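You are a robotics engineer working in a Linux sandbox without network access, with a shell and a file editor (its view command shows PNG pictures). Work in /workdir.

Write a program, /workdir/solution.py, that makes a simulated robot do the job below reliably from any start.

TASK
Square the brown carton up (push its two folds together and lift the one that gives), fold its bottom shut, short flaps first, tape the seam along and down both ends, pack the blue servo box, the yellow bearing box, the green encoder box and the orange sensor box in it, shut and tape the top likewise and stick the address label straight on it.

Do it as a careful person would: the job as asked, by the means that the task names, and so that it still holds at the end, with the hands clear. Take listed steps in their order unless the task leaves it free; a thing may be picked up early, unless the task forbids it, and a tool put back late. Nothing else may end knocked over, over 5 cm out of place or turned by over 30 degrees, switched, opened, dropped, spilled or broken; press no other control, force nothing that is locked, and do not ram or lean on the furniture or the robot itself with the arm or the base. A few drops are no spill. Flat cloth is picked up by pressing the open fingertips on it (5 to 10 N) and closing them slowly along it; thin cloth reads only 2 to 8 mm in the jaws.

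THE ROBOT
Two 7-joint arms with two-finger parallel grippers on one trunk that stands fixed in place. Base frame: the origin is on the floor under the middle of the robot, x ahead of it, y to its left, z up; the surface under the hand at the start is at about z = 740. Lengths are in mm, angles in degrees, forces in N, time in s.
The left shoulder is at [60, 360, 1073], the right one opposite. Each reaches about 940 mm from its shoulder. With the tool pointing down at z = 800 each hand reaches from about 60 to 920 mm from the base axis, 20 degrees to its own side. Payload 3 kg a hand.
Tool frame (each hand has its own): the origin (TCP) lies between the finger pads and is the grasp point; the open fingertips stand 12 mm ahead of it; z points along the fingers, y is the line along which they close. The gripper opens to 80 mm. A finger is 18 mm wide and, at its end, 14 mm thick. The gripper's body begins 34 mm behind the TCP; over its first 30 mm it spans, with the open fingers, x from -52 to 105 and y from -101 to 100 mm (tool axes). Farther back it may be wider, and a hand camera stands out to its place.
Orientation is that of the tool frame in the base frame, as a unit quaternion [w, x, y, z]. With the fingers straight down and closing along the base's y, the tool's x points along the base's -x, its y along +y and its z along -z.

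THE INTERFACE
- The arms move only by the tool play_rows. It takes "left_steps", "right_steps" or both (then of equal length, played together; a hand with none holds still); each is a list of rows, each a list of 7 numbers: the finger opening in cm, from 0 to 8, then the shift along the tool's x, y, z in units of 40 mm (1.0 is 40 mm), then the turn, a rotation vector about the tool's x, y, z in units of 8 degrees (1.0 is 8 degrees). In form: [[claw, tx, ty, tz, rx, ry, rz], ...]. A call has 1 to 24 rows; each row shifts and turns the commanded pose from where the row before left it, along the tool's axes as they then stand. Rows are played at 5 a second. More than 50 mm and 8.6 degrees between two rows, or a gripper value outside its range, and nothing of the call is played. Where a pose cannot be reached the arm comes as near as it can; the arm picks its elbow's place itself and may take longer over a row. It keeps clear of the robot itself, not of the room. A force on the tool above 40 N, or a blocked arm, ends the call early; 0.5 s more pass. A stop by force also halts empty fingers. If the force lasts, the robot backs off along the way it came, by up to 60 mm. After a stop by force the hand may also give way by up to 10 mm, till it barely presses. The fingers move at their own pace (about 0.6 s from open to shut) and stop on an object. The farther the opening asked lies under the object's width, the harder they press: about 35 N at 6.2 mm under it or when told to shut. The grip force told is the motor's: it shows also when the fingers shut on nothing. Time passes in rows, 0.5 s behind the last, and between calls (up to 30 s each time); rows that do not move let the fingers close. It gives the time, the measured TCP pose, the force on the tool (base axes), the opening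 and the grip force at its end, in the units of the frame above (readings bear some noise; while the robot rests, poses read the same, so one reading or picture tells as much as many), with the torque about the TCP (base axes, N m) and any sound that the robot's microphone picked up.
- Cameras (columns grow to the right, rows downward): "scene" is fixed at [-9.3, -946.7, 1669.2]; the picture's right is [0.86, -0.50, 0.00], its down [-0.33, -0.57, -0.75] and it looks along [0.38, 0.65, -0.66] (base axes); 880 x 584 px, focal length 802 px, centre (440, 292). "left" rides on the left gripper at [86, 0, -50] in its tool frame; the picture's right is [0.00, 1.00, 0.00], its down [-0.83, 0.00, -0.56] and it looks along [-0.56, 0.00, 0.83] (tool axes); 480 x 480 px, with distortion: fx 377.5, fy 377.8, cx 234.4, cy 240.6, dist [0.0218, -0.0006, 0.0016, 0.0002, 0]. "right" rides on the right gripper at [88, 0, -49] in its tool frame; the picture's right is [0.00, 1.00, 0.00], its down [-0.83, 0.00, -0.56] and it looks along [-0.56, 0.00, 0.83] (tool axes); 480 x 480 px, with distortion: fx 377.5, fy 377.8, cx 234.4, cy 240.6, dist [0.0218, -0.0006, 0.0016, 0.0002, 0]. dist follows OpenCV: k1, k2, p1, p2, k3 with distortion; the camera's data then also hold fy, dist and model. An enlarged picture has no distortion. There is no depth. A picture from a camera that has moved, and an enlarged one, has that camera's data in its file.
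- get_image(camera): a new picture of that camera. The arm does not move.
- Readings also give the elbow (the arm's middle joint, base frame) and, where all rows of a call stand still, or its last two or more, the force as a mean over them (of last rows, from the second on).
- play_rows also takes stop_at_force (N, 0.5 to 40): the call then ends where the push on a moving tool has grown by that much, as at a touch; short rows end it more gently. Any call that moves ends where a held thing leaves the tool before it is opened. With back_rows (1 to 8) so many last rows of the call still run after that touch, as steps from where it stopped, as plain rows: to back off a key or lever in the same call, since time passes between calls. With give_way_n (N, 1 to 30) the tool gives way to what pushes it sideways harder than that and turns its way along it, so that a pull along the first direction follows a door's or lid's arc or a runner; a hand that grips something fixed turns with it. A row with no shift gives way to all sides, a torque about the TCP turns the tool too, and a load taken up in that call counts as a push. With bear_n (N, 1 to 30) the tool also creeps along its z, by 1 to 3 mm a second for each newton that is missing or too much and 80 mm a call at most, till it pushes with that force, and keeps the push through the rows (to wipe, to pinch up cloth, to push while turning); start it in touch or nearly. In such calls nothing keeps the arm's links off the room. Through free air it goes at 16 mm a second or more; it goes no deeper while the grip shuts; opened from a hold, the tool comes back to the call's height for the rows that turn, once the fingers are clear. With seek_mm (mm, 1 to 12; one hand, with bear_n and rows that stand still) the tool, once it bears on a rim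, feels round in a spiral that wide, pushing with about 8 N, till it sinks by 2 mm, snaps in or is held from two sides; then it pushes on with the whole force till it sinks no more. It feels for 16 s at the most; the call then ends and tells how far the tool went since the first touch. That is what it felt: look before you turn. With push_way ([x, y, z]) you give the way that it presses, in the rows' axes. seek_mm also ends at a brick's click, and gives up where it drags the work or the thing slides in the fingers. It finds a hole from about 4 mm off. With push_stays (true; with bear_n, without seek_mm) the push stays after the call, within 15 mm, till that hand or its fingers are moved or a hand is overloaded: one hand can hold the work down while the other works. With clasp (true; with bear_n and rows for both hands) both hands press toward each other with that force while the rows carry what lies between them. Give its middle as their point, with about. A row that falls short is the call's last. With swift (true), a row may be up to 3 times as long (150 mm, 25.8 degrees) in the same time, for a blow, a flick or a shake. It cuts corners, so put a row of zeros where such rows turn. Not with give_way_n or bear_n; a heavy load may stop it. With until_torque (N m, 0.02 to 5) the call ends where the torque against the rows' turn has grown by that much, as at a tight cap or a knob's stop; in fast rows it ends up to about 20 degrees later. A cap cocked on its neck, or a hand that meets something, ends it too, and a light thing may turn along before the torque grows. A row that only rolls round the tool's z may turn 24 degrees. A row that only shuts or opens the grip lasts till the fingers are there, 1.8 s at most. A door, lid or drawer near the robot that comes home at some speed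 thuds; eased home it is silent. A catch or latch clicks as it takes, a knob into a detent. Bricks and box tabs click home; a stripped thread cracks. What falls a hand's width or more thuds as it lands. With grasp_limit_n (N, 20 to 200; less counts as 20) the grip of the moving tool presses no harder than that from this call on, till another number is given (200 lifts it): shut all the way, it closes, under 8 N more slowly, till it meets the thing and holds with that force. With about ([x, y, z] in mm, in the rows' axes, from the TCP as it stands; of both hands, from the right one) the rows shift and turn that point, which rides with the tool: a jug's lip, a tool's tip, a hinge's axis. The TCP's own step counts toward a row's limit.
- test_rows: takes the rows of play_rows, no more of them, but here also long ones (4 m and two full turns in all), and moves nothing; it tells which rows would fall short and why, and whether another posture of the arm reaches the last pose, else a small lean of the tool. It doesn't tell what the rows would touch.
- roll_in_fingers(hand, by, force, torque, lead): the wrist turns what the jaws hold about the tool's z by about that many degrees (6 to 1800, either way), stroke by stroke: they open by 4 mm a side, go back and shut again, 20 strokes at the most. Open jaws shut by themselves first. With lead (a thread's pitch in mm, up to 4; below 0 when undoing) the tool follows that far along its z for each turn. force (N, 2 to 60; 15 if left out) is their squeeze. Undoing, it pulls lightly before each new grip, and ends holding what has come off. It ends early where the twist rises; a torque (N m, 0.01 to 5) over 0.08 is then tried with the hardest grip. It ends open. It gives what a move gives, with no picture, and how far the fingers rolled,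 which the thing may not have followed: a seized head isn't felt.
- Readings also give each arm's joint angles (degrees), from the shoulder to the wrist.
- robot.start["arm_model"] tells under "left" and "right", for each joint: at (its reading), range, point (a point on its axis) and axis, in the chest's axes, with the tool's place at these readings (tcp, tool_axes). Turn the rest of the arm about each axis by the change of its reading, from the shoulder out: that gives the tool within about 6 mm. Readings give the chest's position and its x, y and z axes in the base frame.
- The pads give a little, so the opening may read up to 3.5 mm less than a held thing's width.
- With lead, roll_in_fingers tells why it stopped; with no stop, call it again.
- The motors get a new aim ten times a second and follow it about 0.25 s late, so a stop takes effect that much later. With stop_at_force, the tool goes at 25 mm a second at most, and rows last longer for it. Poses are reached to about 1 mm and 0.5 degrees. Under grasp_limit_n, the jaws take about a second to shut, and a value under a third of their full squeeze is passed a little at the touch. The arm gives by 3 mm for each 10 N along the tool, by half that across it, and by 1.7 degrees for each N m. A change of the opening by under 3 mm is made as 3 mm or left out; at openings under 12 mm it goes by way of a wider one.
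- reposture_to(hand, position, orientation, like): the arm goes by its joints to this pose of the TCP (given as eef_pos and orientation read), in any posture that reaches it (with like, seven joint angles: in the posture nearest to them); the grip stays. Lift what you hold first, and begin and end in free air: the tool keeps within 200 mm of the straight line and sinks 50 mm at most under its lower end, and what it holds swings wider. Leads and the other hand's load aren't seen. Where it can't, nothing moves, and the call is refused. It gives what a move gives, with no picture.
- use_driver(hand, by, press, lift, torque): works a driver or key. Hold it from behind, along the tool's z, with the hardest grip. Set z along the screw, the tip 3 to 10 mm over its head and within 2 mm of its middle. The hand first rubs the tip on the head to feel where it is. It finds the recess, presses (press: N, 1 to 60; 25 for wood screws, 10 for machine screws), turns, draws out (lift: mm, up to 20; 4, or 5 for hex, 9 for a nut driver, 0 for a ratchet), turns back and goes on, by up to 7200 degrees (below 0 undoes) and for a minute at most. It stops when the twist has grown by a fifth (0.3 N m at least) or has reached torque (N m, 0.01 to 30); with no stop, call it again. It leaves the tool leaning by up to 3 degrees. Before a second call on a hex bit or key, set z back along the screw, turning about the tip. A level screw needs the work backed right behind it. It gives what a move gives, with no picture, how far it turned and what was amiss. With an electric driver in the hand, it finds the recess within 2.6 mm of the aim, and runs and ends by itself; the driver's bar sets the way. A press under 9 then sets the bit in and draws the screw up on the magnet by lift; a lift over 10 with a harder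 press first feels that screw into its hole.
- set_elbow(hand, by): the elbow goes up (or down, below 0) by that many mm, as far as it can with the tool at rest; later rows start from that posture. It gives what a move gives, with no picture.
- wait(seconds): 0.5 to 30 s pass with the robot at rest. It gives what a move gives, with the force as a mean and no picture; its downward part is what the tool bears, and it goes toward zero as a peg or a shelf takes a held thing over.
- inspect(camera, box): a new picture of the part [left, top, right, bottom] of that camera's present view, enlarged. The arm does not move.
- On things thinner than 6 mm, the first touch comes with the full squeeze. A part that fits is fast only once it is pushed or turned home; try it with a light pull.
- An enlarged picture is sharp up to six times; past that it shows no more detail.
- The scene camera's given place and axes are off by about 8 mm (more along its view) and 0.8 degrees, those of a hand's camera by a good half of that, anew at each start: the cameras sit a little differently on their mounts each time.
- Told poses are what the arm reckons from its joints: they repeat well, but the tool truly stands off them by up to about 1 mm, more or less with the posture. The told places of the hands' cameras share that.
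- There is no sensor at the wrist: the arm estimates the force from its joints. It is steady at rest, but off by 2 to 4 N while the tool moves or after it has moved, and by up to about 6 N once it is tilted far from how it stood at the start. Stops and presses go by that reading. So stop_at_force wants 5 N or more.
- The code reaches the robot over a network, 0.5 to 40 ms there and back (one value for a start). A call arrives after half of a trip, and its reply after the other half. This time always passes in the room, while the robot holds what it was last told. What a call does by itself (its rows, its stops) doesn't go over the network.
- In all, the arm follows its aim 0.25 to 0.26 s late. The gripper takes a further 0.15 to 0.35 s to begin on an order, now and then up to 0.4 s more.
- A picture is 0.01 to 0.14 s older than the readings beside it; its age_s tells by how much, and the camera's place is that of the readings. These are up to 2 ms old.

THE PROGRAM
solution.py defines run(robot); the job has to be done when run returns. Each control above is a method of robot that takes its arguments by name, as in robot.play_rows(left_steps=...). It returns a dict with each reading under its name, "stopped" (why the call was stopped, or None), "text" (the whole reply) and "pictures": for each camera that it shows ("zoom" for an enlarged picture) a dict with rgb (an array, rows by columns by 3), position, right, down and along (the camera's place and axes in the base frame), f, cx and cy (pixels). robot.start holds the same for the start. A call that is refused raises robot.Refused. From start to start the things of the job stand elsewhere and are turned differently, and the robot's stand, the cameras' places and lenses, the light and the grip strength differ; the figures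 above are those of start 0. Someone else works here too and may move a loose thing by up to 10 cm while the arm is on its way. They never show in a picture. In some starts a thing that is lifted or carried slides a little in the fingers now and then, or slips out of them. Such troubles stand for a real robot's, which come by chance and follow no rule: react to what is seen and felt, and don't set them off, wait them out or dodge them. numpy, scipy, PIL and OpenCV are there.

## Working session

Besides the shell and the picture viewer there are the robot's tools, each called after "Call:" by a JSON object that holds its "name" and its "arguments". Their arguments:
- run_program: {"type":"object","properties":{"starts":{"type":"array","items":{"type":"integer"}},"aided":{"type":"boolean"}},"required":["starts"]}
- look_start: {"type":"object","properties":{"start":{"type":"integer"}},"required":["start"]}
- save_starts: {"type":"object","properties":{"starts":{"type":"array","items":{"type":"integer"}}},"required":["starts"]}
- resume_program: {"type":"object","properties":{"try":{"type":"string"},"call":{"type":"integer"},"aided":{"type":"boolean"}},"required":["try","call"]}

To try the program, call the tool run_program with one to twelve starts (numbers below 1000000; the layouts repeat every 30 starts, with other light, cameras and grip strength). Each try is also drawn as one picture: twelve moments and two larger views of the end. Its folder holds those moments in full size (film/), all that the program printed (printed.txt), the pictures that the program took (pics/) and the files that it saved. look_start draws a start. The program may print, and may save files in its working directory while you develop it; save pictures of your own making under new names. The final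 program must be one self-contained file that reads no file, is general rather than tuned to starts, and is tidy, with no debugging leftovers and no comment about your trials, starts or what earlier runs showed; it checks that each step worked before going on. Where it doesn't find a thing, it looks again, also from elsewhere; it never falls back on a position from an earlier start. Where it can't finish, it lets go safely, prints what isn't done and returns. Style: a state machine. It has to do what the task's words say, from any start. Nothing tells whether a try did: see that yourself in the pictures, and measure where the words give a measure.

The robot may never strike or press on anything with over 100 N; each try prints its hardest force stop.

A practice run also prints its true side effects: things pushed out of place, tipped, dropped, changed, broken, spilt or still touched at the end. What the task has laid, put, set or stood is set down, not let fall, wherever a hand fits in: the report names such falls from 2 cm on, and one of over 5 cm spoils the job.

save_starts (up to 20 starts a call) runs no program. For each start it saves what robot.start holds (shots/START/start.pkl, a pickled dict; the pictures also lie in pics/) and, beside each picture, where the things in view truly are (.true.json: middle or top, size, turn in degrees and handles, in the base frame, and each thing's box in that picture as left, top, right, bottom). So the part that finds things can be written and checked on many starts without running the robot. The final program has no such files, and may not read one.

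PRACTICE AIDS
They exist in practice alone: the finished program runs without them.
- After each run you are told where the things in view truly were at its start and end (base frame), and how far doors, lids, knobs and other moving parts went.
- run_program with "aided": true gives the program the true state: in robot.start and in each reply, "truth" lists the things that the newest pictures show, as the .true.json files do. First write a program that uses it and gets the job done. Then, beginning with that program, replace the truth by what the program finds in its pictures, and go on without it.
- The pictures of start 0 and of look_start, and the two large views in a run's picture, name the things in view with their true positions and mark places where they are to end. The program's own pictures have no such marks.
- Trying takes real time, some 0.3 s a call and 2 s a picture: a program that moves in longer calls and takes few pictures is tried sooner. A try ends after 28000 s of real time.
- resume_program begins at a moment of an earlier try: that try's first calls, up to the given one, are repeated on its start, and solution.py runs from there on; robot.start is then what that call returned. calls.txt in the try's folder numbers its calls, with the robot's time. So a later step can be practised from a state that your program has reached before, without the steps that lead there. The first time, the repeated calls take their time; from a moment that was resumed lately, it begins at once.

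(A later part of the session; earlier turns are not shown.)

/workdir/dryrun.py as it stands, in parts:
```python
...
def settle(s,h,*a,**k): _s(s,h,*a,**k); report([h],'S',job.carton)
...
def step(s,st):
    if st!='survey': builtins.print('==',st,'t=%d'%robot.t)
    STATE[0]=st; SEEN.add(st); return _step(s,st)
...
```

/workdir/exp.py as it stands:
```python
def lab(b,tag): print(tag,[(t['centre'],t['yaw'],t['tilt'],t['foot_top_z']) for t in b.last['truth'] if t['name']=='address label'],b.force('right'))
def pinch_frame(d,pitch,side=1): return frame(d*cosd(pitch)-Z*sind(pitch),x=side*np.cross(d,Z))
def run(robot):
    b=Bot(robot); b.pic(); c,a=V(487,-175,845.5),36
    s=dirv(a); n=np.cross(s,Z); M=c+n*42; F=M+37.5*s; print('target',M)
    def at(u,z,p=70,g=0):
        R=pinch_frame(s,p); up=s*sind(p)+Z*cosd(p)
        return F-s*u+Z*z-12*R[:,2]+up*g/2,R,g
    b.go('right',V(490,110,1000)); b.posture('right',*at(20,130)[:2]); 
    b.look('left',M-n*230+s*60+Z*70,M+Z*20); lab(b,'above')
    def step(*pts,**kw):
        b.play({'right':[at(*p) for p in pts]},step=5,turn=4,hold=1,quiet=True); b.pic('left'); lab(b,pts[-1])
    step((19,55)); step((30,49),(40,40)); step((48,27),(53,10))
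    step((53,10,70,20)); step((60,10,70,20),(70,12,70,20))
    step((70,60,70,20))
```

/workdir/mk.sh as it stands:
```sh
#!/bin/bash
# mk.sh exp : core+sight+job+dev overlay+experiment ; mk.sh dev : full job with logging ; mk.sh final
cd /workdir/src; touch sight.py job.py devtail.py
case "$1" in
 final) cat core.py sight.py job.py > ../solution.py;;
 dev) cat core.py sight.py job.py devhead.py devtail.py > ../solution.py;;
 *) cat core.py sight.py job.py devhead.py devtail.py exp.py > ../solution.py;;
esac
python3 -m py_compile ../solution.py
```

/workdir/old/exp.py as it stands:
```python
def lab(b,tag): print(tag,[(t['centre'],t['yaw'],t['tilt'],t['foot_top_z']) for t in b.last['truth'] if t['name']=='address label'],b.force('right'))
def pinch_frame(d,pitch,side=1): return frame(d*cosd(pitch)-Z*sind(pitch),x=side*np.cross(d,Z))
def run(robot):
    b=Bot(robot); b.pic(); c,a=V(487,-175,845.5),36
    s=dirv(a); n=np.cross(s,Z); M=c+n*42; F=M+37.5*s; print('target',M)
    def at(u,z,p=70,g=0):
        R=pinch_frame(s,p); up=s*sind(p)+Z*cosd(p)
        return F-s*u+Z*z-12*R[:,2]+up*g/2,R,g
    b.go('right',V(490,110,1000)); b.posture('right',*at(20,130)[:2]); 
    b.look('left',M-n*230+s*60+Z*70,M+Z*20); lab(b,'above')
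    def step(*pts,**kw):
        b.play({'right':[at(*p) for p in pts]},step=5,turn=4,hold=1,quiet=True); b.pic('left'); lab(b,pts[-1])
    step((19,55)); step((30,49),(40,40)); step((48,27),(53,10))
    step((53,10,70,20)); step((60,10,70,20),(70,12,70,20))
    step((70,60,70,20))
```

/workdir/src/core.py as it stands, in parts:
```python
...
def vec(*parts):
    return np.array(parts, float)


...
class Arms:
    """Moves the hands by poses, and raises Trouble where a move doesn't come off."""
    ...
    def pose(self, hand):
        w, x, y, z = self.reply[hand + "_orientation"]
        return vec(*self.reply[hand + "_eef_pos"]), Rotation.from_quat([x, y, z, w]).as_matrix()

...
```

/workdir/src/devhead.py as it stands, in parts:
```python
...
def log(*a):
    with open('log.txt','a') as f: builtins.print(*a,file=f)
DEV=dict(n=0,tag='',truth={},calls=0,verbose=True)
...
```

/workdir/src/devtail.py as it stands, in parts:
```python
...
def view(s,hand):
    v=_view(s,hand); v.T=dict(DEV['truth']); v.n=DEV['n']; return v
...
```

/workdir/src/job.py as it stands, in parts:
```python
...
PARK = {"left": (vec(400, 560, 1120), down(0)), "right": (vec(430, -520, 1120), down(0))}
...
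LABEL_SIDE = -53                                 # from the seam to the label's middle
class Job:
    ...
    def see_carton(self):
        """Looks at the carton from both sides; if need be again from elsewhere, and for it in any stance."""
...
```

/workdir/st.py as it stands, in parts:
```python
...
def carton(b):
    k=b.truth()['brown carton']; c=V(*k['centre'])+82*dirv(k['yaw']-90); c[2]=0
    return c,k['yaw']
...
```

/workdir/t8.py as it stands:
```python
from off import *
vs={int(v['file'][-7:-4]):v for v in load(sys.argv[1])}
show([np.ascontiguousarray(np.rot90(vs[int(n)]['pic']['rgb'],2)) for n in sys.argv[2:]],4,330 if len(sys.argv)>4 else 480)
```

```bash
cd /workdir && for d in runs/066_*; do echo $d; grep -E "LABEL|CARTON" $d/log.txt | tail -4 | cut -c1-200; done
```

```text
runs/066_start16
  CARTON v16 seen lying 439.6 -210.9 h-89.5 s2 [0, 0, 0, 0] 0.71 | true lying 441.6 -210.0 h-89.3 s2 [0, 0, 0, 0] | 2s
  CARTON v18 seen lying 439.6 -210.9 h-89.5 s2 [0, 0, 0, 0] 0.73 | true lying 441.6 -210.0 h-89.3 s2 [0, 0, 0, 0] | 2s
  CARTON v20 seen lying 439.6 -210.9 h-89.5 s2 [0, 0, 0, 0] 0.73 | true lying 441.6 -210.0 h-89.3 s2 [0, 0, 0, 0] | 2s
  CARTON v22 seen lying 439.6 -210.9 h-89.5 s2 [0, 0, 0, 0] 0.72 | true lying 441.6 -210.0 h-89.3 s2 [0, 0, 0, 0] | 2s
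runs/066_start26
  CARTON v114 seen upright 436.9 -201.0 h40.3 s90 [90, 90, 90, 90] 0.62 | true upright 437.5 -198.0 h40.1 s90 [90, 90, 90, 90] | 1s
  LABEL v116 None  | true [583.0, 122.0, 815.0] h-76.0 tilt 0
  LABEL v118 [582.1 121.7 815.5] h14.7 tilt 0 0.78 | true [583.0, 122.0, 815.0] h-76.0 tilt 0
  LABEL v120 [ 470.1 -243.8  845.5] h40.6 tilt 0 0.86 | true [471.0, -244.0, 845.0] h130.0 tilt 0
runs/066_start28
  CARTON v94 seen upright 445.7 -194.8 h39.1 s90 [90, 90, 90, 90] 0.58 | true upright 445.5 -193.0 h38.7 s90 [92, 93, 90, 90] | 1s
  LABEL v96 None  | true [532.0, 117.0, 815.0] h-100.0 tilt 0
  LABEL v98 [532.4 118.4 815.5] h-9.3 tilt 0 0.93 | true [532.0, 117.0, 815.0] h-100.0 tilt 0
  LABEL v100 [ 450.  -254.1  845.5] h38.7 tilt 0 0.95 | true [449.0, -256.0, 845.0] h129.0 tilt 0
runs/066_start29
  CARTON v94 seen upright 433.1 -196.9 h39.2 s90 [90, 90, 90, 90] 0.65 | true upright 435.0 -196.0 h38.8 s90 [91, 91, 90, 90] | 1s
  LABEL v96 None  | true [549.0, 90.0, 815.0] h-77.0 tilt 0
  LABEL v98 [547.3  89.9 815.5] h12.7 tilt 0 0.90 | true [549.0, 90.0, 815.0] h-77.0 tilt 0
  LABEL v100 [ 463.9 -241.8  845.5] h40.0 tilt 0 0.94 | true [466.0, -241.0, 845.0] h130.0 tilt 0
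runs/066_start3
  CARTON v103 seen upright 437.3 -197.5 h39.4 s90 [90, 90, 90, 90] 0.66 | true upright 437.5 -197.5 h39.2 s90 [92, 93, 90, 90] | 1s
  LABEL v105 None  | true [533.0, 117.0, 815.0] h-97.0 tilt 0
  LABEL v107 [532.1 116.1 815.5] h-6.7 tilt 0 0.88 | true [533.0, 117.0, 815.0] h-97.0 tilt 0
  LABEL v109 [ 468.6 -244.3  845.5] h39.3 tilt 0 0.96 | true [469.0, -243.0, 845.0] h129.0 tilt 0
runs/066_start34
  CARTON v102 seen upright 443.0 -207.5 h-0.4 s90 [2, 0, -66, -51] 0.65 | true upright 441.0 -206.5 h-0.8 s90 [0, 0, -67, -53] | 5s
  CARTON v111 seen upright 443.4 -207.5 h-0.2 s90 [2, 0, -66, -51] 0.66 | true upright 441.5 -206.0 h-0.5 s90 [0, 0, -67, -53] | 7s
  CARTON v120 seen upright 443.0 -206.9 h-0.7 s90 [2, 0, -68, -51] 0.65 | true upright 441.5 -206.0 h-1.0 s90 [0, 0, -69, -53] | 6s
  CARTON v129 seen upright 443.4 -206.9 h-0.5 s90 [2, 0, -68, -51] 0.65 | true upright 441.5 -206.5 h-0.8 s90 [0, 0, -69, -53] | 5s
runs/066_start35
  CARTON v35 seen on end 430.6 -203.5 h-0.2 s90 [0, 0, 0, 0] 0.71 | true on end 429.2 -205.0 h-0.6 s90 [0, 0, 0, 0] | 2s
  CARTON v37 seen upright 441.1 -205.0 h-1.1 s90 [0, 0, 0, 0] 0.62 | true upright 441.0 -205.0 h-0.5 s90 [0, 0, 0, 1] | 5s
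  CARTON v39 seen upright 440.5 -205.4 h-1.1 s90 [0, 0, -50, -52] 0.64 | true upright 440.0 -205.0 h-1.0 s90 [0, 0, -52, -53] | 5s
  CARTON v45 seen upright 440.5 -205.0 h-1.1 s90 [3, 0, -50, -52] 0.63 | true upright 440.0 -205.0 h-1.0 s90 [0, 0, -52, -53] | 4s
runs/066_start36
  CARTON v94 seen upright 445.5 -192.0 h38.9 s90 [90, 90, 90, 90] 0.60 | true upright 445.5 -195.0 h39.4 s90 [90, 91, 90, 90] | 1s
  LABEL v96 None  | true [529.0, 131.0, 815.0] h-106.0 tilt 0
  LABEL v98 [529.8 132.9 815.5] h-16.6 tilt 0 0.77 | true [529.0, 131.0, 815.0] h-106.0 tilt 0
  LABEL v100 [ 477.  -231.7  845.5] h38.7 tilt 0 0.87 | true [476.0, -233.0, 845.0] h129.0 tilt 0
runs/066_start37
  CARTON v94 seen upright 439.9 -199.1 h39.9 s90 [90, 90, 90, 90] 0.59 | true upright 440.0 -197.5 h39.0 s90 [90, 90, 90, 90] | 1s
  LABEL v96 None  | true [568.0, 114.0, 815.0] h-68.0 tilt 0
  LABEL v98 [568.3 114.5 815.5] h22.0 tilt 0 0.83 | true [568.0, 114.0, 815.0] h-68.0 tilt 0
  LABEL v100 [ 450.9 -240.6  845.5] h29.3 tilt 0 0.87 | true [451.0, -242.0, 845.0] h119.0 tilt 0
runs/066_start38
  CARTON v94 seen upright 434.9 -197.7 h40.1 s90 [90, 90, 90, 90] 0.63 | true upright 437.0 -196.5 h39.0 s90 [92, 93, 90, 90] | 2s
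  LABEL v96 None  | true [547.0, 119.0, 815.0] h-107.0 tilt 0
  LABEL v98 [546.5 117.4 815.5] h-16.6 tilt 0 0.78 | true [547.0, 119.0, 815.0] h-107.0 tilt 0
  LABEL v100 [ 470.4 -242.5  845.5] h40.6 tilt 0 0.90 | true [471.0, -241.0, 845.0] h130.0 tilt 0
```

```bash
cd /workdir && awk '/== #.* take_label/,0' runs/066_start37/log.txt | cut -c1-190
```

```text
== #62 take_label t=1105 call 500 cpu 160
1108.0 take_label:1302 Sl [ 400  560 1120] e [-0.3 -0.3  0.2] F [-1.5 -1.4  0.6] op 80.0 q [-30, -29, 0, 140, 0, 69, -30]
1110.3 aim_camera:787 Sr [ 597   30 1046] e [ 0.  -1.8  0.1] F [-0.8  0.6  0.6] op 80.0 q [22, 25, 8, 88, 23, 74, 19]
1112.0 aim_camera:788 r [ 597   30 1046] e [-0.4  0.6  0.2] F [-0.2 -1.4 -0.4] op 80.0 q [22, 26, 8, 88, 23, 74, 19]
1113.3 aim_camera:787 Sr [ 552   99 1024] e [ 0.4 -0.2  0.8] F [-1.2 -0.9  0.7] op 80.0 q [39, 24, 3, 92, 5, 64, 39]
1114.2 aim_camera:788 r [ 552   99 1024] e [ 0.2 -0.4  0.5] F [-1.6 -1.   0.5] op 80.0 q [39, 24, 3, 92, 5, 64, 39]
  LABEL v98 [568.3 114.5 815.5] h22.0 tilt 0 0.83 | true [568.0, 114.0, 815.0] h-68.0 tilt 0
1119.9 take_label:1310 r [512  92 855] e [-0.7 -0.2  0.2] F [-2.6 -1.1  0.6] op 40.1 q [39, 29, 6, 116, -122, 21, 47]
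1121.4 take_label:1311 r [539 103 828] e [-0.1 -0.3 -0.7] F [-2.1  1.2  0.6] op 40.1 q [38, 36, 6, 109, -123, 21, 47]
1122.5 take_label:1312 Gr [539 103 828] e [0.4 0.6 5.2] F [-3.1 -0.5  9.6] op 0.4 gf 27.0 q [37, 36, 6, 109, -124, 21, 47]
1127.1 take_label:1314 r [512  92 915] e [-1.1 -0.6 -0.2] F [-0.3 -2.   0.1] op 0.4 q [38, 22, 5, 119, -113, 18, 37]
1128.0 take_label:1315 r [ 512   92 1000] e [-0.5 -0.7  0. ] F [-1.7  1.1  0.2] op 0.4 q [38, 12, 5, 122, -92, 15, 15]
== #63 stick_label t=1128 call 513 cpu 161
1132.8 stick_label:1325 r [ 466 -247 1017] e [-0.6  0.1  0.3] F [-1.1  1.7 -0.1] op 0.4 q [24, -7, -6, 133, -8, 73, 73]
1133.8 stick_label:1326 Sr [ 466 -247 1017] e [-0.3  0.   0.1] F [-1.2  1.9 -0.1] op 0.4 q [24, -7, -6, 133, -8, 73, 73]
1135.3 stick_label:1327 r [ 466 -247  932] e [-0.1 -0.2 -0.3] F [-0.9 -0.2  0.3] op 0.4 q [24, 1, -6, 138, -8, 61, 74]
1139.9 stick_label:1328 r [ 491 -226  869] e [ 0.2 -0.3  1.6] F [-2.7 -4.6  4.6] op 0.4 q [18, 13, 1, 133, -9, 54, 76]
1141.4 stick_label:1329 r [ 484 -232  872] e [ 0.4  0.4 -0.1] F [-1.4  0.4 -0.4] op 20.3 q [18, 11, 1, 134, -9, 54, 76]
1145.0 stick_label:1331 r [ 497 -221  920] e [ 0.3  0.2 -0.1] F [-0.8  0.6 -1.6] op 20.3 q [19, 8, 1, 130, -8, 61, 75]
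1146.7 stick_label:1334 r [ 474 -240  870] e [-0.4 -0.2  0.2] F [-1.4  0.3  1.7] op 0.0 q [16, 3, 1, 151, 0, 26, 66]
  ?? stopped in row 8 (right hand) the force on the tool changed by as much as was asked; the commanded pose now lies on the row's line, as far along as the tool got
  stopped: stopped in row 8 (right hand): the force on the tool changed by as much as was asked; the commanded pose now lies on the row's line, as far along as the tool got
1148.9 stick_label:1335 r [ 474 -240  858] e [0. 0. 0.] F [-2.3  0.7  0.5] op 0.0 q [16, 5, 1, 151, 0, 24, 66]
1149.6 stick_label:1336 r [ 474 -240  870] e [-0.1  0.2  0.4] F [-1.1  0.4 -1.3] op 0.0 q [16, 3, 1, 151, 0, 26, 66]
1151.4 stick_label:1334 r [ 474 -240  870] e [-0.1  0.2  0.3] F [-1.1  0.7 -1.3] op 26.0 q [16, 3, 1, 151, 0, 26, 66]
  ?? stopped in row 8 (right hand) the force on the tool changed by as much as was asked; the commanded pose now lies on the row's line, as far along as the tool got
  stopped: stopped in row 8 (right hand): the force on the tool changed by as much as was asked; the commanded pose now lies on the row's line, as far along as the tool got
1153.6 stick_label:1335 r [ 474 -240  858] e [0. 0. 0.] F [-2.   0.3  2.1] op 26.0 q [16, 5, 1, 151, 0, 24, 66]
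1154.3 stick_label:1336 r [ 474 -240  870] e [-0.3  0.2 -0.6] F [-1.6 -1.5 -0.4] op 26.0 q [16, 3, 1, 151, 0, 26, 66]
1156.0 stick_label:1334 r [ 474 -240  870] e [-0.3  0.2 -0.4] F [-2.1 -2.2  0.4] op 50.0 q [16, 3, 1, 151, 0, 26, 67]
  ?? stopped in row 9 (right hand) the force on the tool changed by as much as was asked; the commanded pose now lies on the row's line, as far along as the tool got
  stopped: stopped in row 9 (right hand): the force on the tool changed by as much as was asked; the commanded pose now lies on the row's line, as far along as the tool got
1158.3 stick_label:1335 r [ 474 -240  858] e [0. 0. 0.] F [-1.5  0.3  2.7] op 50.0 q [16, 5, 1, 151, -1, 24, 67]
1159.3 stick_label:1336 r [ 474 -240  870] e [-0.3  0.  -0.6] F [-1.9 -1.3 -2. ] op 50.0 q [16, 3, 1, 151, 0, 26, 66]
1160.4 stick_label:1337 r [ 474 -240  990] e [ 0.9  0.9 -0.1] F [-0.6  0.3  0.3] op 50.0 q [15, -13, 1, 147, 0, 47, 66]
== #64 check_label t=1160 call 529 cpu 161
1162.6 aim_camera:787 Sr [ 471 -271 1081] e [-0.1  0.2 -0.5] F [-1.9 -0.4 -0.8] op 50.0 q [10, -17, -2, 134, 9, 72, 5]
1164.8 aim_camera:788 r [ 471 -271 1081] e [-0.2  0.2 -0.4] F [-2.  -0.5 -0.8] op 80.0 q [10, -17, -2, 134, 9, 72, 5]
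1166.3 aim_camera:787 Sr [ 539 -336 1069] e [-0.1  0.5  0.2] F [-2.2  1.4 -0.8] op 80.0 q [-1, 6, -4, 110, 19, 94, -15]
1167.2 aim_camera:788 r [ 539 -336 1069] e [-0.1  0.1 -0.1] F [-2.7  0.9 -0.6] op 80.0 q [-1, 6, -4, 110, 19, 94, -15]
  LABEL v100 [ 450.9 -240.6  845.5] h29.3 tilt 0 0.87 | true [451.0, -242.0, 845.0] h119.0 tilt 0
  PRINT Not done: the label is 11 degrees askew.
== #65 recover t=1167 call 534 cpu 162
1170.9 recover:766 Gl [ 400  560 1120] e [ 0.  -0.1 -0.1] F [-1.2 -0.7 -0.6] op 80.0 gf 0.2 q [-30, -29, -1, 140, 0, 69, -30]
1171.7 recover:772 Sl [ 400  560 1120] e [ 0.  -0.1 -0.1] F [-1.3 -0.8 -0.8] op 80.0 q [-30, -29, -1, 140, 0, 69, -30]
1172.4 recover:766 Gr [ 539 -336 1069] e [-0.1  0.2 -0.1] F [-2.5  1.  -0.4] op 80.0 gf 0.1 q [-1, 6, -4, 110, 19, 94, -15]
1174.3 recover:772 Sr [ 430 -520 1120] e [ 0.1 -0.3  0.2] F [-1.2 -0.1 -0.3] op 80.0 q [-23, -28, 0, 139, 0, 68, -23]
== #66 withdraw t=1174 call 540 cpu 162
1175.0 withdraw:777 Sl [ 400  560 1120] e [ 0.  -0.1 -0.1] F [-2.8 -1.6 -0.5] op 80.0 q [-30, -29, -1, 140, 0, 69, -30]
1175.8 withdraw:777 Sr [ 430 -520 1120] e [ 0.1 -0.2  0. ] F [-1.3 -0.5 -0.2] op 80.0 q [-23, -27, 0, 139, 0, 68, -23]
```

```bash
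cd /workdir && cat src/exp.py; sed -n 1,80p off.py; ls runs/066_start37 | tr '\n' ' ' | cut -c1-600
```

```text
def experiment(job,state):
    arms=job.arms; _go=Arms.go
    def go(s,hand,*a,**k):
        try: return _go(s,hand,*a,**k)
        finally:
            job.view('left'); T=dict(DEV['truth']); job.view('right'); T.update(DEV['truth'])
            t=T.get('red tape gun'); p,r=arms.pose('right'); axes=r@GUN_GRIP[1].T; o=p-axes@GUN_GRIP[0]
            log('  INHAND',t and ((vec(*t['centre'])-o)@axes,[ (vec(*h)-o)@axes for h in t.get('handles',[])],t['tilt']),'carton',[(n,T[n]['centre'],T[n].get('yaw')) for n in ('inside','brown carton') if n in T])
    Arms.go=go
    job.step('tape')
# offline helpers: load the program's parts and dumped views
import pickle,glob,sys,os,time
import numpy as np, cv2
np.set_printoptions(precision=1,suppress=True,linewidth=200)
exec(open('/workdir/src/core.py').read()+open('/workdir/src/sight.py').read(),globals())
def load(run):
    d=sorted(glob.glob('/workdir/runs/'+run+'*'),key=len)[0]; out=[]
    for f in sorted(glob.glob(d+'/v*.pkl')):
        v=pickle.load(open(f,'rb')); v['pic']=dict(v['meta'],rgb=cv2.imdecode(np.frombuffer(v['png'],np.uint8),1)); v['file']=f
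        v['T']={t['name'].replace('brown carton ',''):t for t in v['truth'] or []}; out.append(v)
    return out
def mounts_of(run,vs=None):
    d=sorted(glob.glob('/workdir/runs/'+run+'*'),key=len)[0]; f='/workdir/cal/%s.pkl'%(os.path.basename(d) if os.path.exists(d+'/v001.pkl') else d.split('_')[-1])
    if not os.path.exists(f):
        os.makedirs('/workdir/cal',exist_ok=True)
        pickle.dump(mount_errors([(v['hand'],View(v['pic'])) for v in (vs or load(run)) if v['tag']=='calib'][:8],FEEDER_TOP)[0],open(f,'wb'))
    return pickle.load(open(f,'rb'))
def gains_of(run,vs):
    d=sorted(glob.glob('/workdir/runs/'+run+'*'),key=len)[0]; f='/workdir/cal/g%s.pkl'%(os.path.basename(d) if os.path.exists(d+'/v001.pkl') else d.split('_')[-1])
    if not os.path.exists(f): pickle.dump({h:colour_gains([View(v['pic']) for v in vs if v['tag']=='calib' and v['hand']==h]) for h in HANDS},open(f,'wb'))
    return pickle.load(open(f,'rb'))
def views(run):
    vs=load(run); m=mounts_of(run,vs)
    G=gains_of(run,vs)
    for v in vs: v['view']=View(v['pic'],m[v['hand']],G[v['hand']])
    return vs
def ortho(view,o,ex,ey,xr,yr,res=0.5,grid=10):
    xs=np.arange(xr[0],xr[1],res); ys=np.arange(yr[1],yr[0],-res)
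    P=np.array(o,float)+xs[None,:,None]*np.array(ex,float)+ys[:,None,None]*np.array(ey,float)
    uv=view.project(P).astype(np.float32); im=cv2.remap(view.rgb,uv[...,0],uv[...,1],cv2.INTER_CUBIC)
    if grid:
        ov=im.copy()
        for g in range(int(np.ceil(xr[0]/grid))*grid,int(xr[1]),grid):
            c=int(round((g-xr[0])/res)); cv2.line(ov,(c,0),(c,im.shape[0]),(0,255,255) if g%50==0 else (255,255,255),1)
        for g in range(int(np.ceil(yr[0]/grid))*grid,int(yr[1]),grid):
            c=int(round((yr[1]-g)/res)); cv2.line(ov,(0,c),(im.shape[1],c),(0,255,255) if g%50==0 else (255,255,255),1)
        im=cv2.addWeighted(ov,.3,im,.7,0)
        for g in range(int(np.ceil(xr[0]/50))*50,int(xr[1]),50): cv2.putText(im,str(g),(int((g-xr[0])/res),12),0,.45,(255,255,0),1)
        for g in range(int(np.ceil(yr[0]/50))*50,int(yr[1]),50): cv2.putText(im,str(g),(0,int((yr[1]-g)/res)),0,.45,(255,255,0),1)
    return im
def show(ims,cols=3,w=None,f='/workdir/m.png'):
    if w: ims=[cv2.resize(i,(w,int(i.shape[0]*w/i.shape[1])),interpolation=cv2.INTER_AREA if w<i.shape[1] else cv2.INTER_CUBIC) for i in ims]
    H=max(i.shape[0] for i in ims); W=max(i.shape[1] for i in ims); M=np.zeros((H*((len(ims)+cols-1)//cols),W*min(cols,len(ims)),3),np.uint8)
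    for k,i in enumerate(ims): M[k//cols*H:k//cols*H+i.shape[0],k%cols*W:k%cols*W+i.shape[1]]=i
    cv2.imwrite(f,M[...,::-1])
def cases(pat):
    for d in sorted(glob.glob('/workdir/runs/'+pat+'*')):
        name=os.path.basename(d); cs=sorted(glob.glob(d+'/c[0-9]*.pkl'))
        if not cs: continue
        vs={int(v['file'][-7:-4]):v for v in views(name)}
        for f in cs:
            c=pickle.load(open(f,'rb'))
            yield name+'/'+f[-7:-4],[vs[i]['view'] for i in c['views']],[Carton(**g) for g in c['guesses']],c['truth'] and Carton(**c['truth'])
def fmt(c): return c and '%s %.1f %.1f h%.1f s%.0f %s'%(c.stance,c.x,c.y,c.heading,c.shear,np.round(c.flaps).astype(int).tolist())
def draw(view,shape,edges=True,zoom=1):
    O=Outlines(view); im=view.rgb.copy()
    if edges: im[O.distance.min(0)==0]=(255,255,255)
    im=cv2.resize(im,None,fx=zoom,fy=zoom,interpolation=cv2.INTER_NEAREST if edges else cv2.INTER_CUBIC)
    P,T=seen_edges(shape,view.eye,6); S=O.support(P,T,1.5)
    for (u,v),s in zip((view.project(P)+.5)*zoom-.5,S): cv2.circle(im,(int(round(u)),int(round(v))),1,(0,255,0) if s>.4 else (255,0,0),-1)
    return np.ascontiguousarray(np.rot90(im,2))
c010.pkl c012.pkl c014.pkl c016.pkl c018.pkl c020.pkl c022.pkl c027.pkl c031.pkl c033.pkl c035.pkl c037.pkl c039.pkl c045.pkl c054.pkl c063.pkl c072.pkl c077.pkl c079.pkl c081.pkl c083.pkl c085.pkl c090.pkl c094.pkl calls.txt film film.png log.txt pics printed.txt solution.py state001.pkl state002.pkl state003.pkl state004.pkl state005.pkl state006.pkl state007.pkl state008.pkl state009.pkl state010.pkl state011.pkl state012.pkl state013.pkl state014.pkl state015.pkl state016.pkl state017.pkl state018.pkl state019.pkl state020.pkl state021.pkl state022.pkl state023.pkl state024.pkl state025.pk
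```

```bash
cd /workdir && python3 t8.py 066_start37 97 98 99 100
```

```text
(no output)
```

View /workdir/m.png

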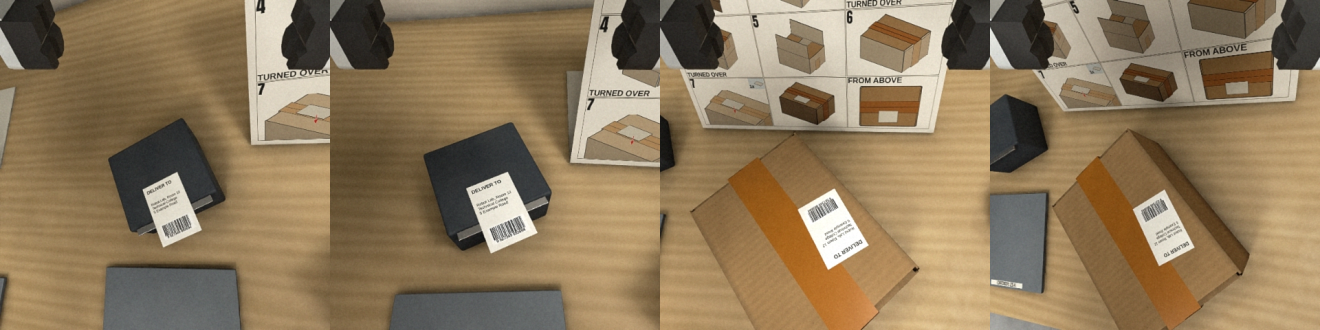

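```bash
cd /workdir && cat > src/exp.py <<'EOF'
def experiment(job,state):
    global LID,LABEL_SIDE
    arms=job.arms; _go=Arms.go
    job.step('calibrate'); job.see_carton()
    LID=0.5; LABEL_SIDE=0; job.carton=replace(job.carton,heading=40,x=job.carton.x-0,y=job.carton.y+20)
    arms.settle('right',PARK['right'])
    def inhand():
        DEV['truth']={}; job.view('right'); t=DEV['truth'].get('address label'); p,r=arms.pose('right')
        log('  INHAND v%d'%DEV['n'],t and ((vec(*t['centre'])-p)@r,t['centre'],t.get('yaw'),t.get('tilt'),t.get('size')))
    def go(s,hand,*a,**k):
        if job.holding=='label' and len(a)>1:
            for w in a: _go(s,hand,w,**k); inhand()
            return
        try: return _go(s,hand,*a,**k)
        finally:
            if job.holding=='label': inhand()
    Arms.go=go
    s=job.step('take_label'); s=job.step(s); s=job.step(s)
    log('CART',job.carton.centre)
EOF
./mk.sh exp
```

```text
(no output)
```

Call:
{"name": "run_program", "arguments": {"starts": [37,28,18,26], "aided": true}}

```text
start 37: the program ran to its end; ended at 122 s after 79 calls; force stops 0; side effects: none; picture: runs/067_start37/film.png
truly, at the start (base frame, mm): blue servo box middle [447.0, 189.0, 769.0], turned -89.0 degrees; brown carton inside top [364.0, -157.0, 823.0], turned -97.0 degrees; yellow bearing box middle [449.0, 94.0, 763.0], turned -89.0 degrees; green encoder box middle [361.0, 187.0, 766.0], turned -89.0 degrees; orange sensor box middle [363.0, 92.0, 767.0], turned -89.0 degrees; address label middle [568.0, 114.0, 815.0], turned -68.0 degrees; label feeder middle [610.0, 131.0, 777.0], turned -68.0 degrees; carton leaflet middle [737.0, -201.0, 873.0], turned -96.0 degrees; brown carton back top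 flap middle [480.0, -332.0, 751.0], turned to 0.0 degrees (shut 90.0, open 0.0); brown carton front top flap middle [499.0, -174.0, 742.0], turned to 0.0 degrees (shut 90.0, open 0.0); brown carton left top flap middle [499.0, -143.0, 748.0], turned to 0.0 degrees (shut 90.0, open 0.0); brown carton right top flap middle [473.0, -362.0, 745.0], turned to -0.0 degrees (shut 90.0, open 0.0); picking board middle [400.0, 143.0, 744.0], turned -89.0 degrees; brown carton back wall middle [389.0, -321.0, 751.0], turned to 178.0 degrees (shut 90.0, open 0.0); brown carton left wall middle [412.0, -133.0, 748.0], turned to 2.0 degrees (shut 90.0, open 0.0); brown carton right wall middle [386.0, -352.0, 745.0], turned to 2.0 degrees (shut 90.0, open 0.0)
truly, at the end (base frame, mm): brown carton middle [436.0, -144.0, 742.0], turned -105.0 degrees; blue servo box middle [447.0, 189.0, 769.0], turned -89.0 degrees; brown carton inside top [393.0, -132.0, 823.0], turned -105.0 degrees; yellow bearing box middle [449.0, 94.0, 763.0], turned -89.0 degrees; green encoder box middle [361.0, 187.0, 766.0], turned -89.0 degrees; orange sensor box middle [363.0, 92.0, 767.0], turned -89.0 degrees; address label middle [411.0, -203.0, 753.0], turned 121.0 degrees; brown carton back top flap middle [483.0, -321.0, 751.0], turned to 0.0 degrees (shut 90.0, open 0.0); brown carton right top flap middle [471.0, -350.0, 745.0], turned to -0.0 degrees (shut 90.0, open 0.0); brown carton back wall middle [395.0, -298.0, 751.0], turned to 178.0 degrees (shut 90.0, open 0.0); brown carton right wall middle [387.0, -327.0, 745.0], turned to 2.0 degrees (shut 90.0, open 0.0); brown carton back bottom flap middle [306.0, -275.0, 751.0], turned to 0.0 degrees (shut 90.0, open 0.0); brown carton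 right bottom flap middle [302.0, -305.0, 745.0], turned to 0.0 degrees (shut 90.0, open 0.0); brown carton front top flap middle [524.0, -167.0, 742.0], turned to 0.0 degrees (shut 90.0, open 0.0); red tape gun middle [439.0, -541.0, 769.0], turned 16.0 degrees; brown carton left top flap middle [528.0, -137.0, 748.0], turned to 0.0 degrees (shut 90.0, open 0.0)
truly, parts that move: brown carton back top flap turns from 90 (shut) to 0 (open) degrees: 0 at the start, 0 to 0 on the way, 0 at the end; brown carton front top flap turns from 90 (shut) to 0 (open) degrees: 0 at the start, 0 to 0.1 on the way, 0 at the end; brown carton left top flap turns from 90 (shut) to 0 (open) degrees: 0 at the start, 0 to 0 on the way, 0 at the end; brown carton right top flap turns from 90 (shut) to 0 (open) degrees: -0 at the start, -0 to -0 on the way, -0 at the end; brown carton back wall turns from 90 (shut) to 0 (open) degrees: 178 at the start, 178 to 178 on the way, 178 at the end; brown carton left wall turns from 90 (shut) to 0 (open) degrees: 2 at the start, 2 to 2 on the way, 2 at the end; brown carton right wall turns from 90 (shut) to 0 (open) degrees: 2 at the start, 2 to 2 on the way, 2 at the end; brown carton left bottom flap turns from 90 (shut) to 0 (open) degrees: 0 at the start, 0 to 0 on the way, 0 at the end
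Not done: the label is 9 degrees askew.

start 28: the program ran to its end; ended at 122 s after 79 calls; force stops 0; side effects: none; picture: runs/067_start28/film.png
truly, at the start (base frame, mm): blue servo box middle [435.0, 170.0, 769.0], turned -94.0 degrees; brown carton inside top [370.0, -119.0, 823.0], turned -82.0 degrees; yellow bearing box middle [428.0, 75.0, 763.0], turned -94.0 degrees; green encoder box middle [349.0, 176.0, 766.0], turned -94.0 degrees; orange sensor box middle [342.0, 81.0, 767.0], turned -94.0 degrees; address label middle [532.0, 117.0, 815.0], turned -100.0 degrees; brown carton back top flap middle [526.0, -260.0, 751.0], turned to 0.0 degrees (shut 90.0, open 0.0); brown carton front top flap middle [504.0, -101.0, 742.0], turned to 0.0 degrees (shut 90.0, open 0.0); brown carton left top flap middle [497.0, -72.0, 748.0], turned to 0.0 degrees (shut 90.0, open 0.0); brown carton back wall middle [435.0, -272.0, 751.0], turned to 178.0 degrees (shut 90.0, open 0.0); brown carton left wall middle [410.0, -83.0, 748.0], turned to 2.0 degrees (shut 90.0, open 0.0); label feeder middle [577.0, 109.0, 777.0], turned -100.0 degrees; brown carton right top flap middle [526.0, -290.0, 745.0], turned to -0.0 degrees (shut 90.0, open 0.0); brown carton right wall middle [439.0, -302.0, 745.0], turned to 2.0 degrees (shut 90.0, open 0.0); brown carton back bottom flap middle [344.0, -284.0, 751.0], turned to 0.0 degrees (shut 90.0, open 0.0); brown carton front bottom flap middle [323.0, -125.0, 742.0], turned to 0.0 degrees (shut 90.0, open 0.0)
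truly, at the end (base frame, mm): brown carton middle [413.0, -113.0, 742.0], turned -82.0 degrees; blue servo box middle [438.0, 170.0, 769.0], turned -94.0 degrees; brown carton inside top [369.0, -119.0, 823.0], turned -82.0 degrees; yellow bearing box middle [428.0, 75.0, 763.0], turned -94.0 degrees; green encoder box middle [349.0, 176.0, 766.0], turned -94.0 degrees; orange sensor box middle [342.0, 81.0, 767.0], turned -94.0 degrees; address label middle [415.0, -177.0, 753.0], turned 130.0 degrees; brown carton back top flap middle [525.0, -259.0, 751.0], turned to 0.0 degrees (shut 90.0, open 0.0); brown carton back wall middle [435.0, -272.0, 751.0], turned to 178.0 degrees (shut 90.0, open 0.0); brown carton right top flap middle [526.0, -290.0, 745.0], turned to -0.0 degrees (shut 90.0, open 0.0); brown carton right wall middle [439.0, -302.0, 745.0], turned to 2.0 degrees (shut 90.0, open 0.0); brown carton back bottom flap middle [344.0, -284.0, 751.0], turned to 0.0 degrees (shut 90.0, open 0.0); brown carton right bottom flap middle [352.0, -313.0, 745.0], turned to 0.0 degrees (shut 90.0, open 0.0); brown carton front top flap middle [504.0, -101.0, 742.0], turned to 0.0 degrees (shut 90.0, open 0.0); brown carton left top flap middle [496.0, -72.0, 748.0], turned to 0.0 degrees (shut 90.0, open 0.0); brown carton left wall middle [409.0, -84.0, 748.0], turned to 2.0 degrees (shut 90.0, open 0.0)
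truly, parts that move: brown carton back top flap turns from 90 (shut) to 0 (open) degrees: 0 at the start, 0 to 0 on the way, 0 at the end; brown carton front top flap turns from 90 (shut) to 0 (open) degrees: 0 at the start, 0 to 0 on the way, 0 at the end; brown carton left top flap turns from 90 (shut) to 0 (open) degrees: 0 at the start, 0 to 0 on the way, 0 at the end; brown carton back wall turns from 90 (shut) to 0 (open) degrees: 178 at the start, 178 to 178 on the way, 178 at the end; brown carton left wall turns from 90 (shut) to 0 (open) degrees: 2 at the start, 2 to 2 on the way, 2 at the end; brown carton right top flap turns from 90 (shut) to 0 (open) degrees: -0 at the start, -0 to -0 on the way, -0 at the end; brown carton right wall turns from 90 (shut) to 0 (open) degrees: 2 at the start, 2 to 2 on the way, 2 at the end; brown carton back bottom flap turns from 90 (shut) to 0 (open) degrees: 0 at the start, 0 to 0 on the way, 0 at the end
The carton is packed, taped and labelled.

start 18: the program ran to its end; ended at 121 s after 79 calls; force stops 0; side effects: none; picture: runs/067_start18/film.png
truly, at the start (base frame, mm): blue servo box middle [425.0, 162.0, 769.0], turned -83.0 degrees; brown carton inside top [413.0, -123.0, 823.0], turned -103.0 degrees; yellow bearing box middle [437.0, 68.0, 763.0], turned -83.0 degrees; green encoder box middle [339.0, 151.0, 766.0], turned -83.0 degrees; orange sensor box middle [351.0, 57.0, 767.0], turned -83.0 degrees; address label middle [558.0, 111.0, 815.0], turned -59.0 degrees; carton leaflet middle [732.0, -191.0, 873.0], turned -84.0 degrees; label feeder middle [597.0, 134.0, 777.0], turned -59.0 degrees; brown carton front top flap middle [546.0, -154.0, 742.0], turned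 to 0.0 degrees (shut 90.0, open 0.0); brown carton back top flap middle [509.0, -310.0, 751.0], turned to 0.0 degrees (shut 90.0, open 0.0); brown carton left top flap middle [549.0, -124.0, 748.0], turned to 0.0 degrees (shut 90.0, open 0.0); brown carton right top flap middle [499.0, -338.0, 745.0], turned to -0.0 degrees (shut 90.0, open 0.0); brown carton left wall middle [464.0, -104.0, 748.0], turned to 2.0 degrees (shut 90.0, open 0.0); brown carton back wall middle [420.0, -289.0, 751.0], turned to 178.0 degrees (shut 90.0, open 0.0); brown carton right wall middle [413.0, -319.0, 745.0], turned to 2.0 degrees (shut 90.0, open 0.0); brown carton left bottom flap middle [378.0, -84.0, 748.0], turned to 0.0 degrees (shut 90.0, open 0.0)
truly, at the end (base frame, mm): brown carton middle [467.0, -126.0, 742.0], turned -106.0 degrees; blue servo box middle [425.0, 162.0, 769.0], turned -83.0 degrees; brown carton inside top [424.0, -114.0, 823.0], turned -106.0 degrees; yellow bearing box middle [437.0, 68.0, 763.0], turned -83.0 degrees; green encoder box middle [339.0, 151.0, 766.0], turned -83.0 degrees; orange sensor box middle [351.0, 57.0, 767.0], turned -83.0 degrees; address label middle [437.0, -188.0, 753.0], turned 127.0 degrees; brown carton back top flap middle [511.0, -305.0, 751.0], turned to 0.0 degrees (shut 90.0, open 0.0); brown carton right top flap middle [499.0, -333.0, 745.0], turned to -0.0 degrees (shut 90.0, open 0.0); brown carton back wall middle [423.0, -280.0, 751.0], turned to 178.0 degrees (shut 90.0, open 0.0); brown carton right wall middle [414.0, -309.0, 745.0], turned to 2.0 degrees (shut 90.0, open 0.0); brown carton front top flap middle [555.0, -151.0, 742.0], turned to 0.0 degrees (shut 90.0, open 0.0); brown carton back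 bottom flap middle [335.0, -254.0, 751.0], turned to 0.0 degrees (shut 90.0, open 0.0); carton leaflet middle [732.0, -191.0, 873.0], turned -84.0 degrees; brown carton left top flap middle [559.0, -121.0, 748.0], turned to 0.0 degrees (shut 90.0, open 0.0); brown carton right bottom flap middle [330.0, -284.0, 745.0], turned to -0.0 degrees (shut 90.0, open 0.0)
truly, parts that move: brown carton front top flap turns from 90 (shut) to 0 (open) degrees: 0 at the start, 0 to 0 on the way, 0 at the end; brown carton back top flap turns from 90 (shut) to 0 (open) degrees: 0 at the start, 0 to 0 on the way, 0 at the end; brown carton left top flap turns from 90 (shut) to 0 (open) degrees: 0 at the start, 0 to 0 on the way, 0 at the end; brown carton right top flap turns from 90 (shut) to 0 (open) degrees: -0 at the start, -0 to -0 on the way, -0 at the end; brown carton left wall turns from 90 (shut) to 0 (open) degrees: 2 at the start, 2 to 2 on the way, 2 at the end; brown carton back wall turns from 90 (shut) to 0 (open) degrees: 178 at the start, 178 to 178 on the way, 178 at the end; brown carton right wall turns from 90 (shut) to 0 (open) degrees: 2 at the start, 2 to 2 on the way, 2 at the end; brown carton left bottom flap turns from 90 (shut) to 0 (open) degrees: 0 at the start, 0 to 0 on the way, 0 at the end
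The carton is packed, taped and labelled.

start 26: the program ran to its end; ended at 120 s after 79 calls; force stops 0; side effects: none; picture: runs/067_start26/film.png
truly, at the start (base frame, mm): blue servo box middle [426.0, 167.0, 769.0], turned -77.0 degrees; brown carton inside top [394.0, -157.0, 823.0], turned -77.0 degrees; yellow bearing box middle [447.0, 74.0, 763.0], turned -77.0 degrees; green encoder box middle [342.0, 148.0, 766.0], turned -77.0 degrees; orange sensor box middle [363.0, 55.0, 767.0], turned -77.0 degrees; address label middle [583.0, 122.0, 815.0], turned -76.0 degrees; label feeder middle [627.0, 133.0, 777.0], turned -76.0 degrees; picking board middle [389.0, 112.0, 744.0], turned -77.0 degrees; carton leaflet middle [735.0, -181.0, 873.0], turned -80.0 degrees; brown carton back top flap middle [562.0, -283.0, 751.0], turned to 0.0 degrees (shut 90.0, open 0.0); brown carton right top flap middle [565.0, -313.0, 745.0], turned to -0.0 degrees (shut 90.0, open 0.0); brown carton back wall middle [473.0, -303.0, 751.0], turned to 178.0 degrees (shut 90.0, open 0.0); brown carton right wall middle [480.0, -333.0, 745.0], turned to 2.0 degrees (shut 90.0, open 0.0); red hose plug middle [447.0, 492.0, 756.0], turned 0.0 degrees; brown carton left top flap middle [516.0, -99.0, 748.0], turned to 0.0 degrees (shut 90.0, open 0.0); green hose plug middle [406.0, 492.0, 756.0], turned 0.0 degrees
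truly, at the end (base frame, mm): brown carton middle [434.0, -150.0, 742.0], turned -77.0 degrees; blue servo box middle [426.0, 167.0, 769.0], turned -77.0 degrees; brown carton inside top [391.0, -160.0, 823.0], turned -77.0 degrees; yellow bearing box middle [447.0, 74.0, 763.0], turned -77.0 degrees; green encoder box middle [342.0, 148.0, 766.0], turned -77.0 degrees; orange sensor box middle [363.0, 55.0, 767.0], turned -77.0 degrees; address label middle [443.0, -214.0, 754.0], turned 130.0 degrees; brown carton back top flap middle [559.0, -285.0, 751.0], turned to 0.0 degrees (shut 90.0, open 0.0); brown carton back wall middle [470.0, -306.0, 751.0], turned to 178.0 degrees (shut 90.0, open 0.0); brown carton right top flap middle [562.0, -316.0, 745.0], turned to 0.0 degrees (shut 90.0, open 0.0); brown carton right wall middle [477.0, -335.0, 745.0], turned to 2.0 degrees (shut 90.0, open 0.0); brown carton back bottom flap middle [381.0, -326.0, 751.0], turned to 0.0 degrees (shut 90.0, open 0.0); brown carton right bottom flap middle [391.0, -355.0, 745.0], turned to -0.0 degrees (shut 90.0, open 0.0); carton leaflet middle [735.0, -181.0, 873.0], turned -80.0 degrees; brown carton front top flap middle [523.0, -130.0, 742.0], turned to 0.1 degrees (shut 90.0, open 0.0); brown carton left top flap middle [513.0, -101.0, 748.0], turned to 0.0 degrees (shut 90.0, open 0.0)
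truly, parts that move: brown carton back top flap turns from 90 (shut) to 0 (open) degrees: 0 at the start, 0 to 0 on the way, 0 at the end; brown carton right top flap turns from 90 (shut) to 0 (open) degrees: -0 at the start, -0 to -0 on the way, 0 at the end; brown carton back wall turns from 90 (shut) to 0 (open) degrees: 178 at the start, 177.7 to 178 on the way, 178 at the end; brown carton right wall turns from 90 (shut) to 0 (open) degrees: 2 at the start, 2 to 2.3 on the way, 2 at the end; brown carton left top flap turns from 90 (shut) to 0 (open) degrees: 0 at the start, 0 to 0 on the way, 0 at the end; brown carton front top flap turns from 90 (shut) to 0 (open) degrees: 0 at the start, 0 to 0.1 on the way, 0.1 at the end; brown carton back bottom flap turns from 90 (shut) to 0 (open) degrees: 0 at the start, 0 to 0 on the way, 0 at the end; brown carton right bottom flap turns from 90 (shut) to 0 (open) degrees: -0 at the start, -0 to -0 on the way, -0 at the end
The carton is packed, taped and labelled.
```

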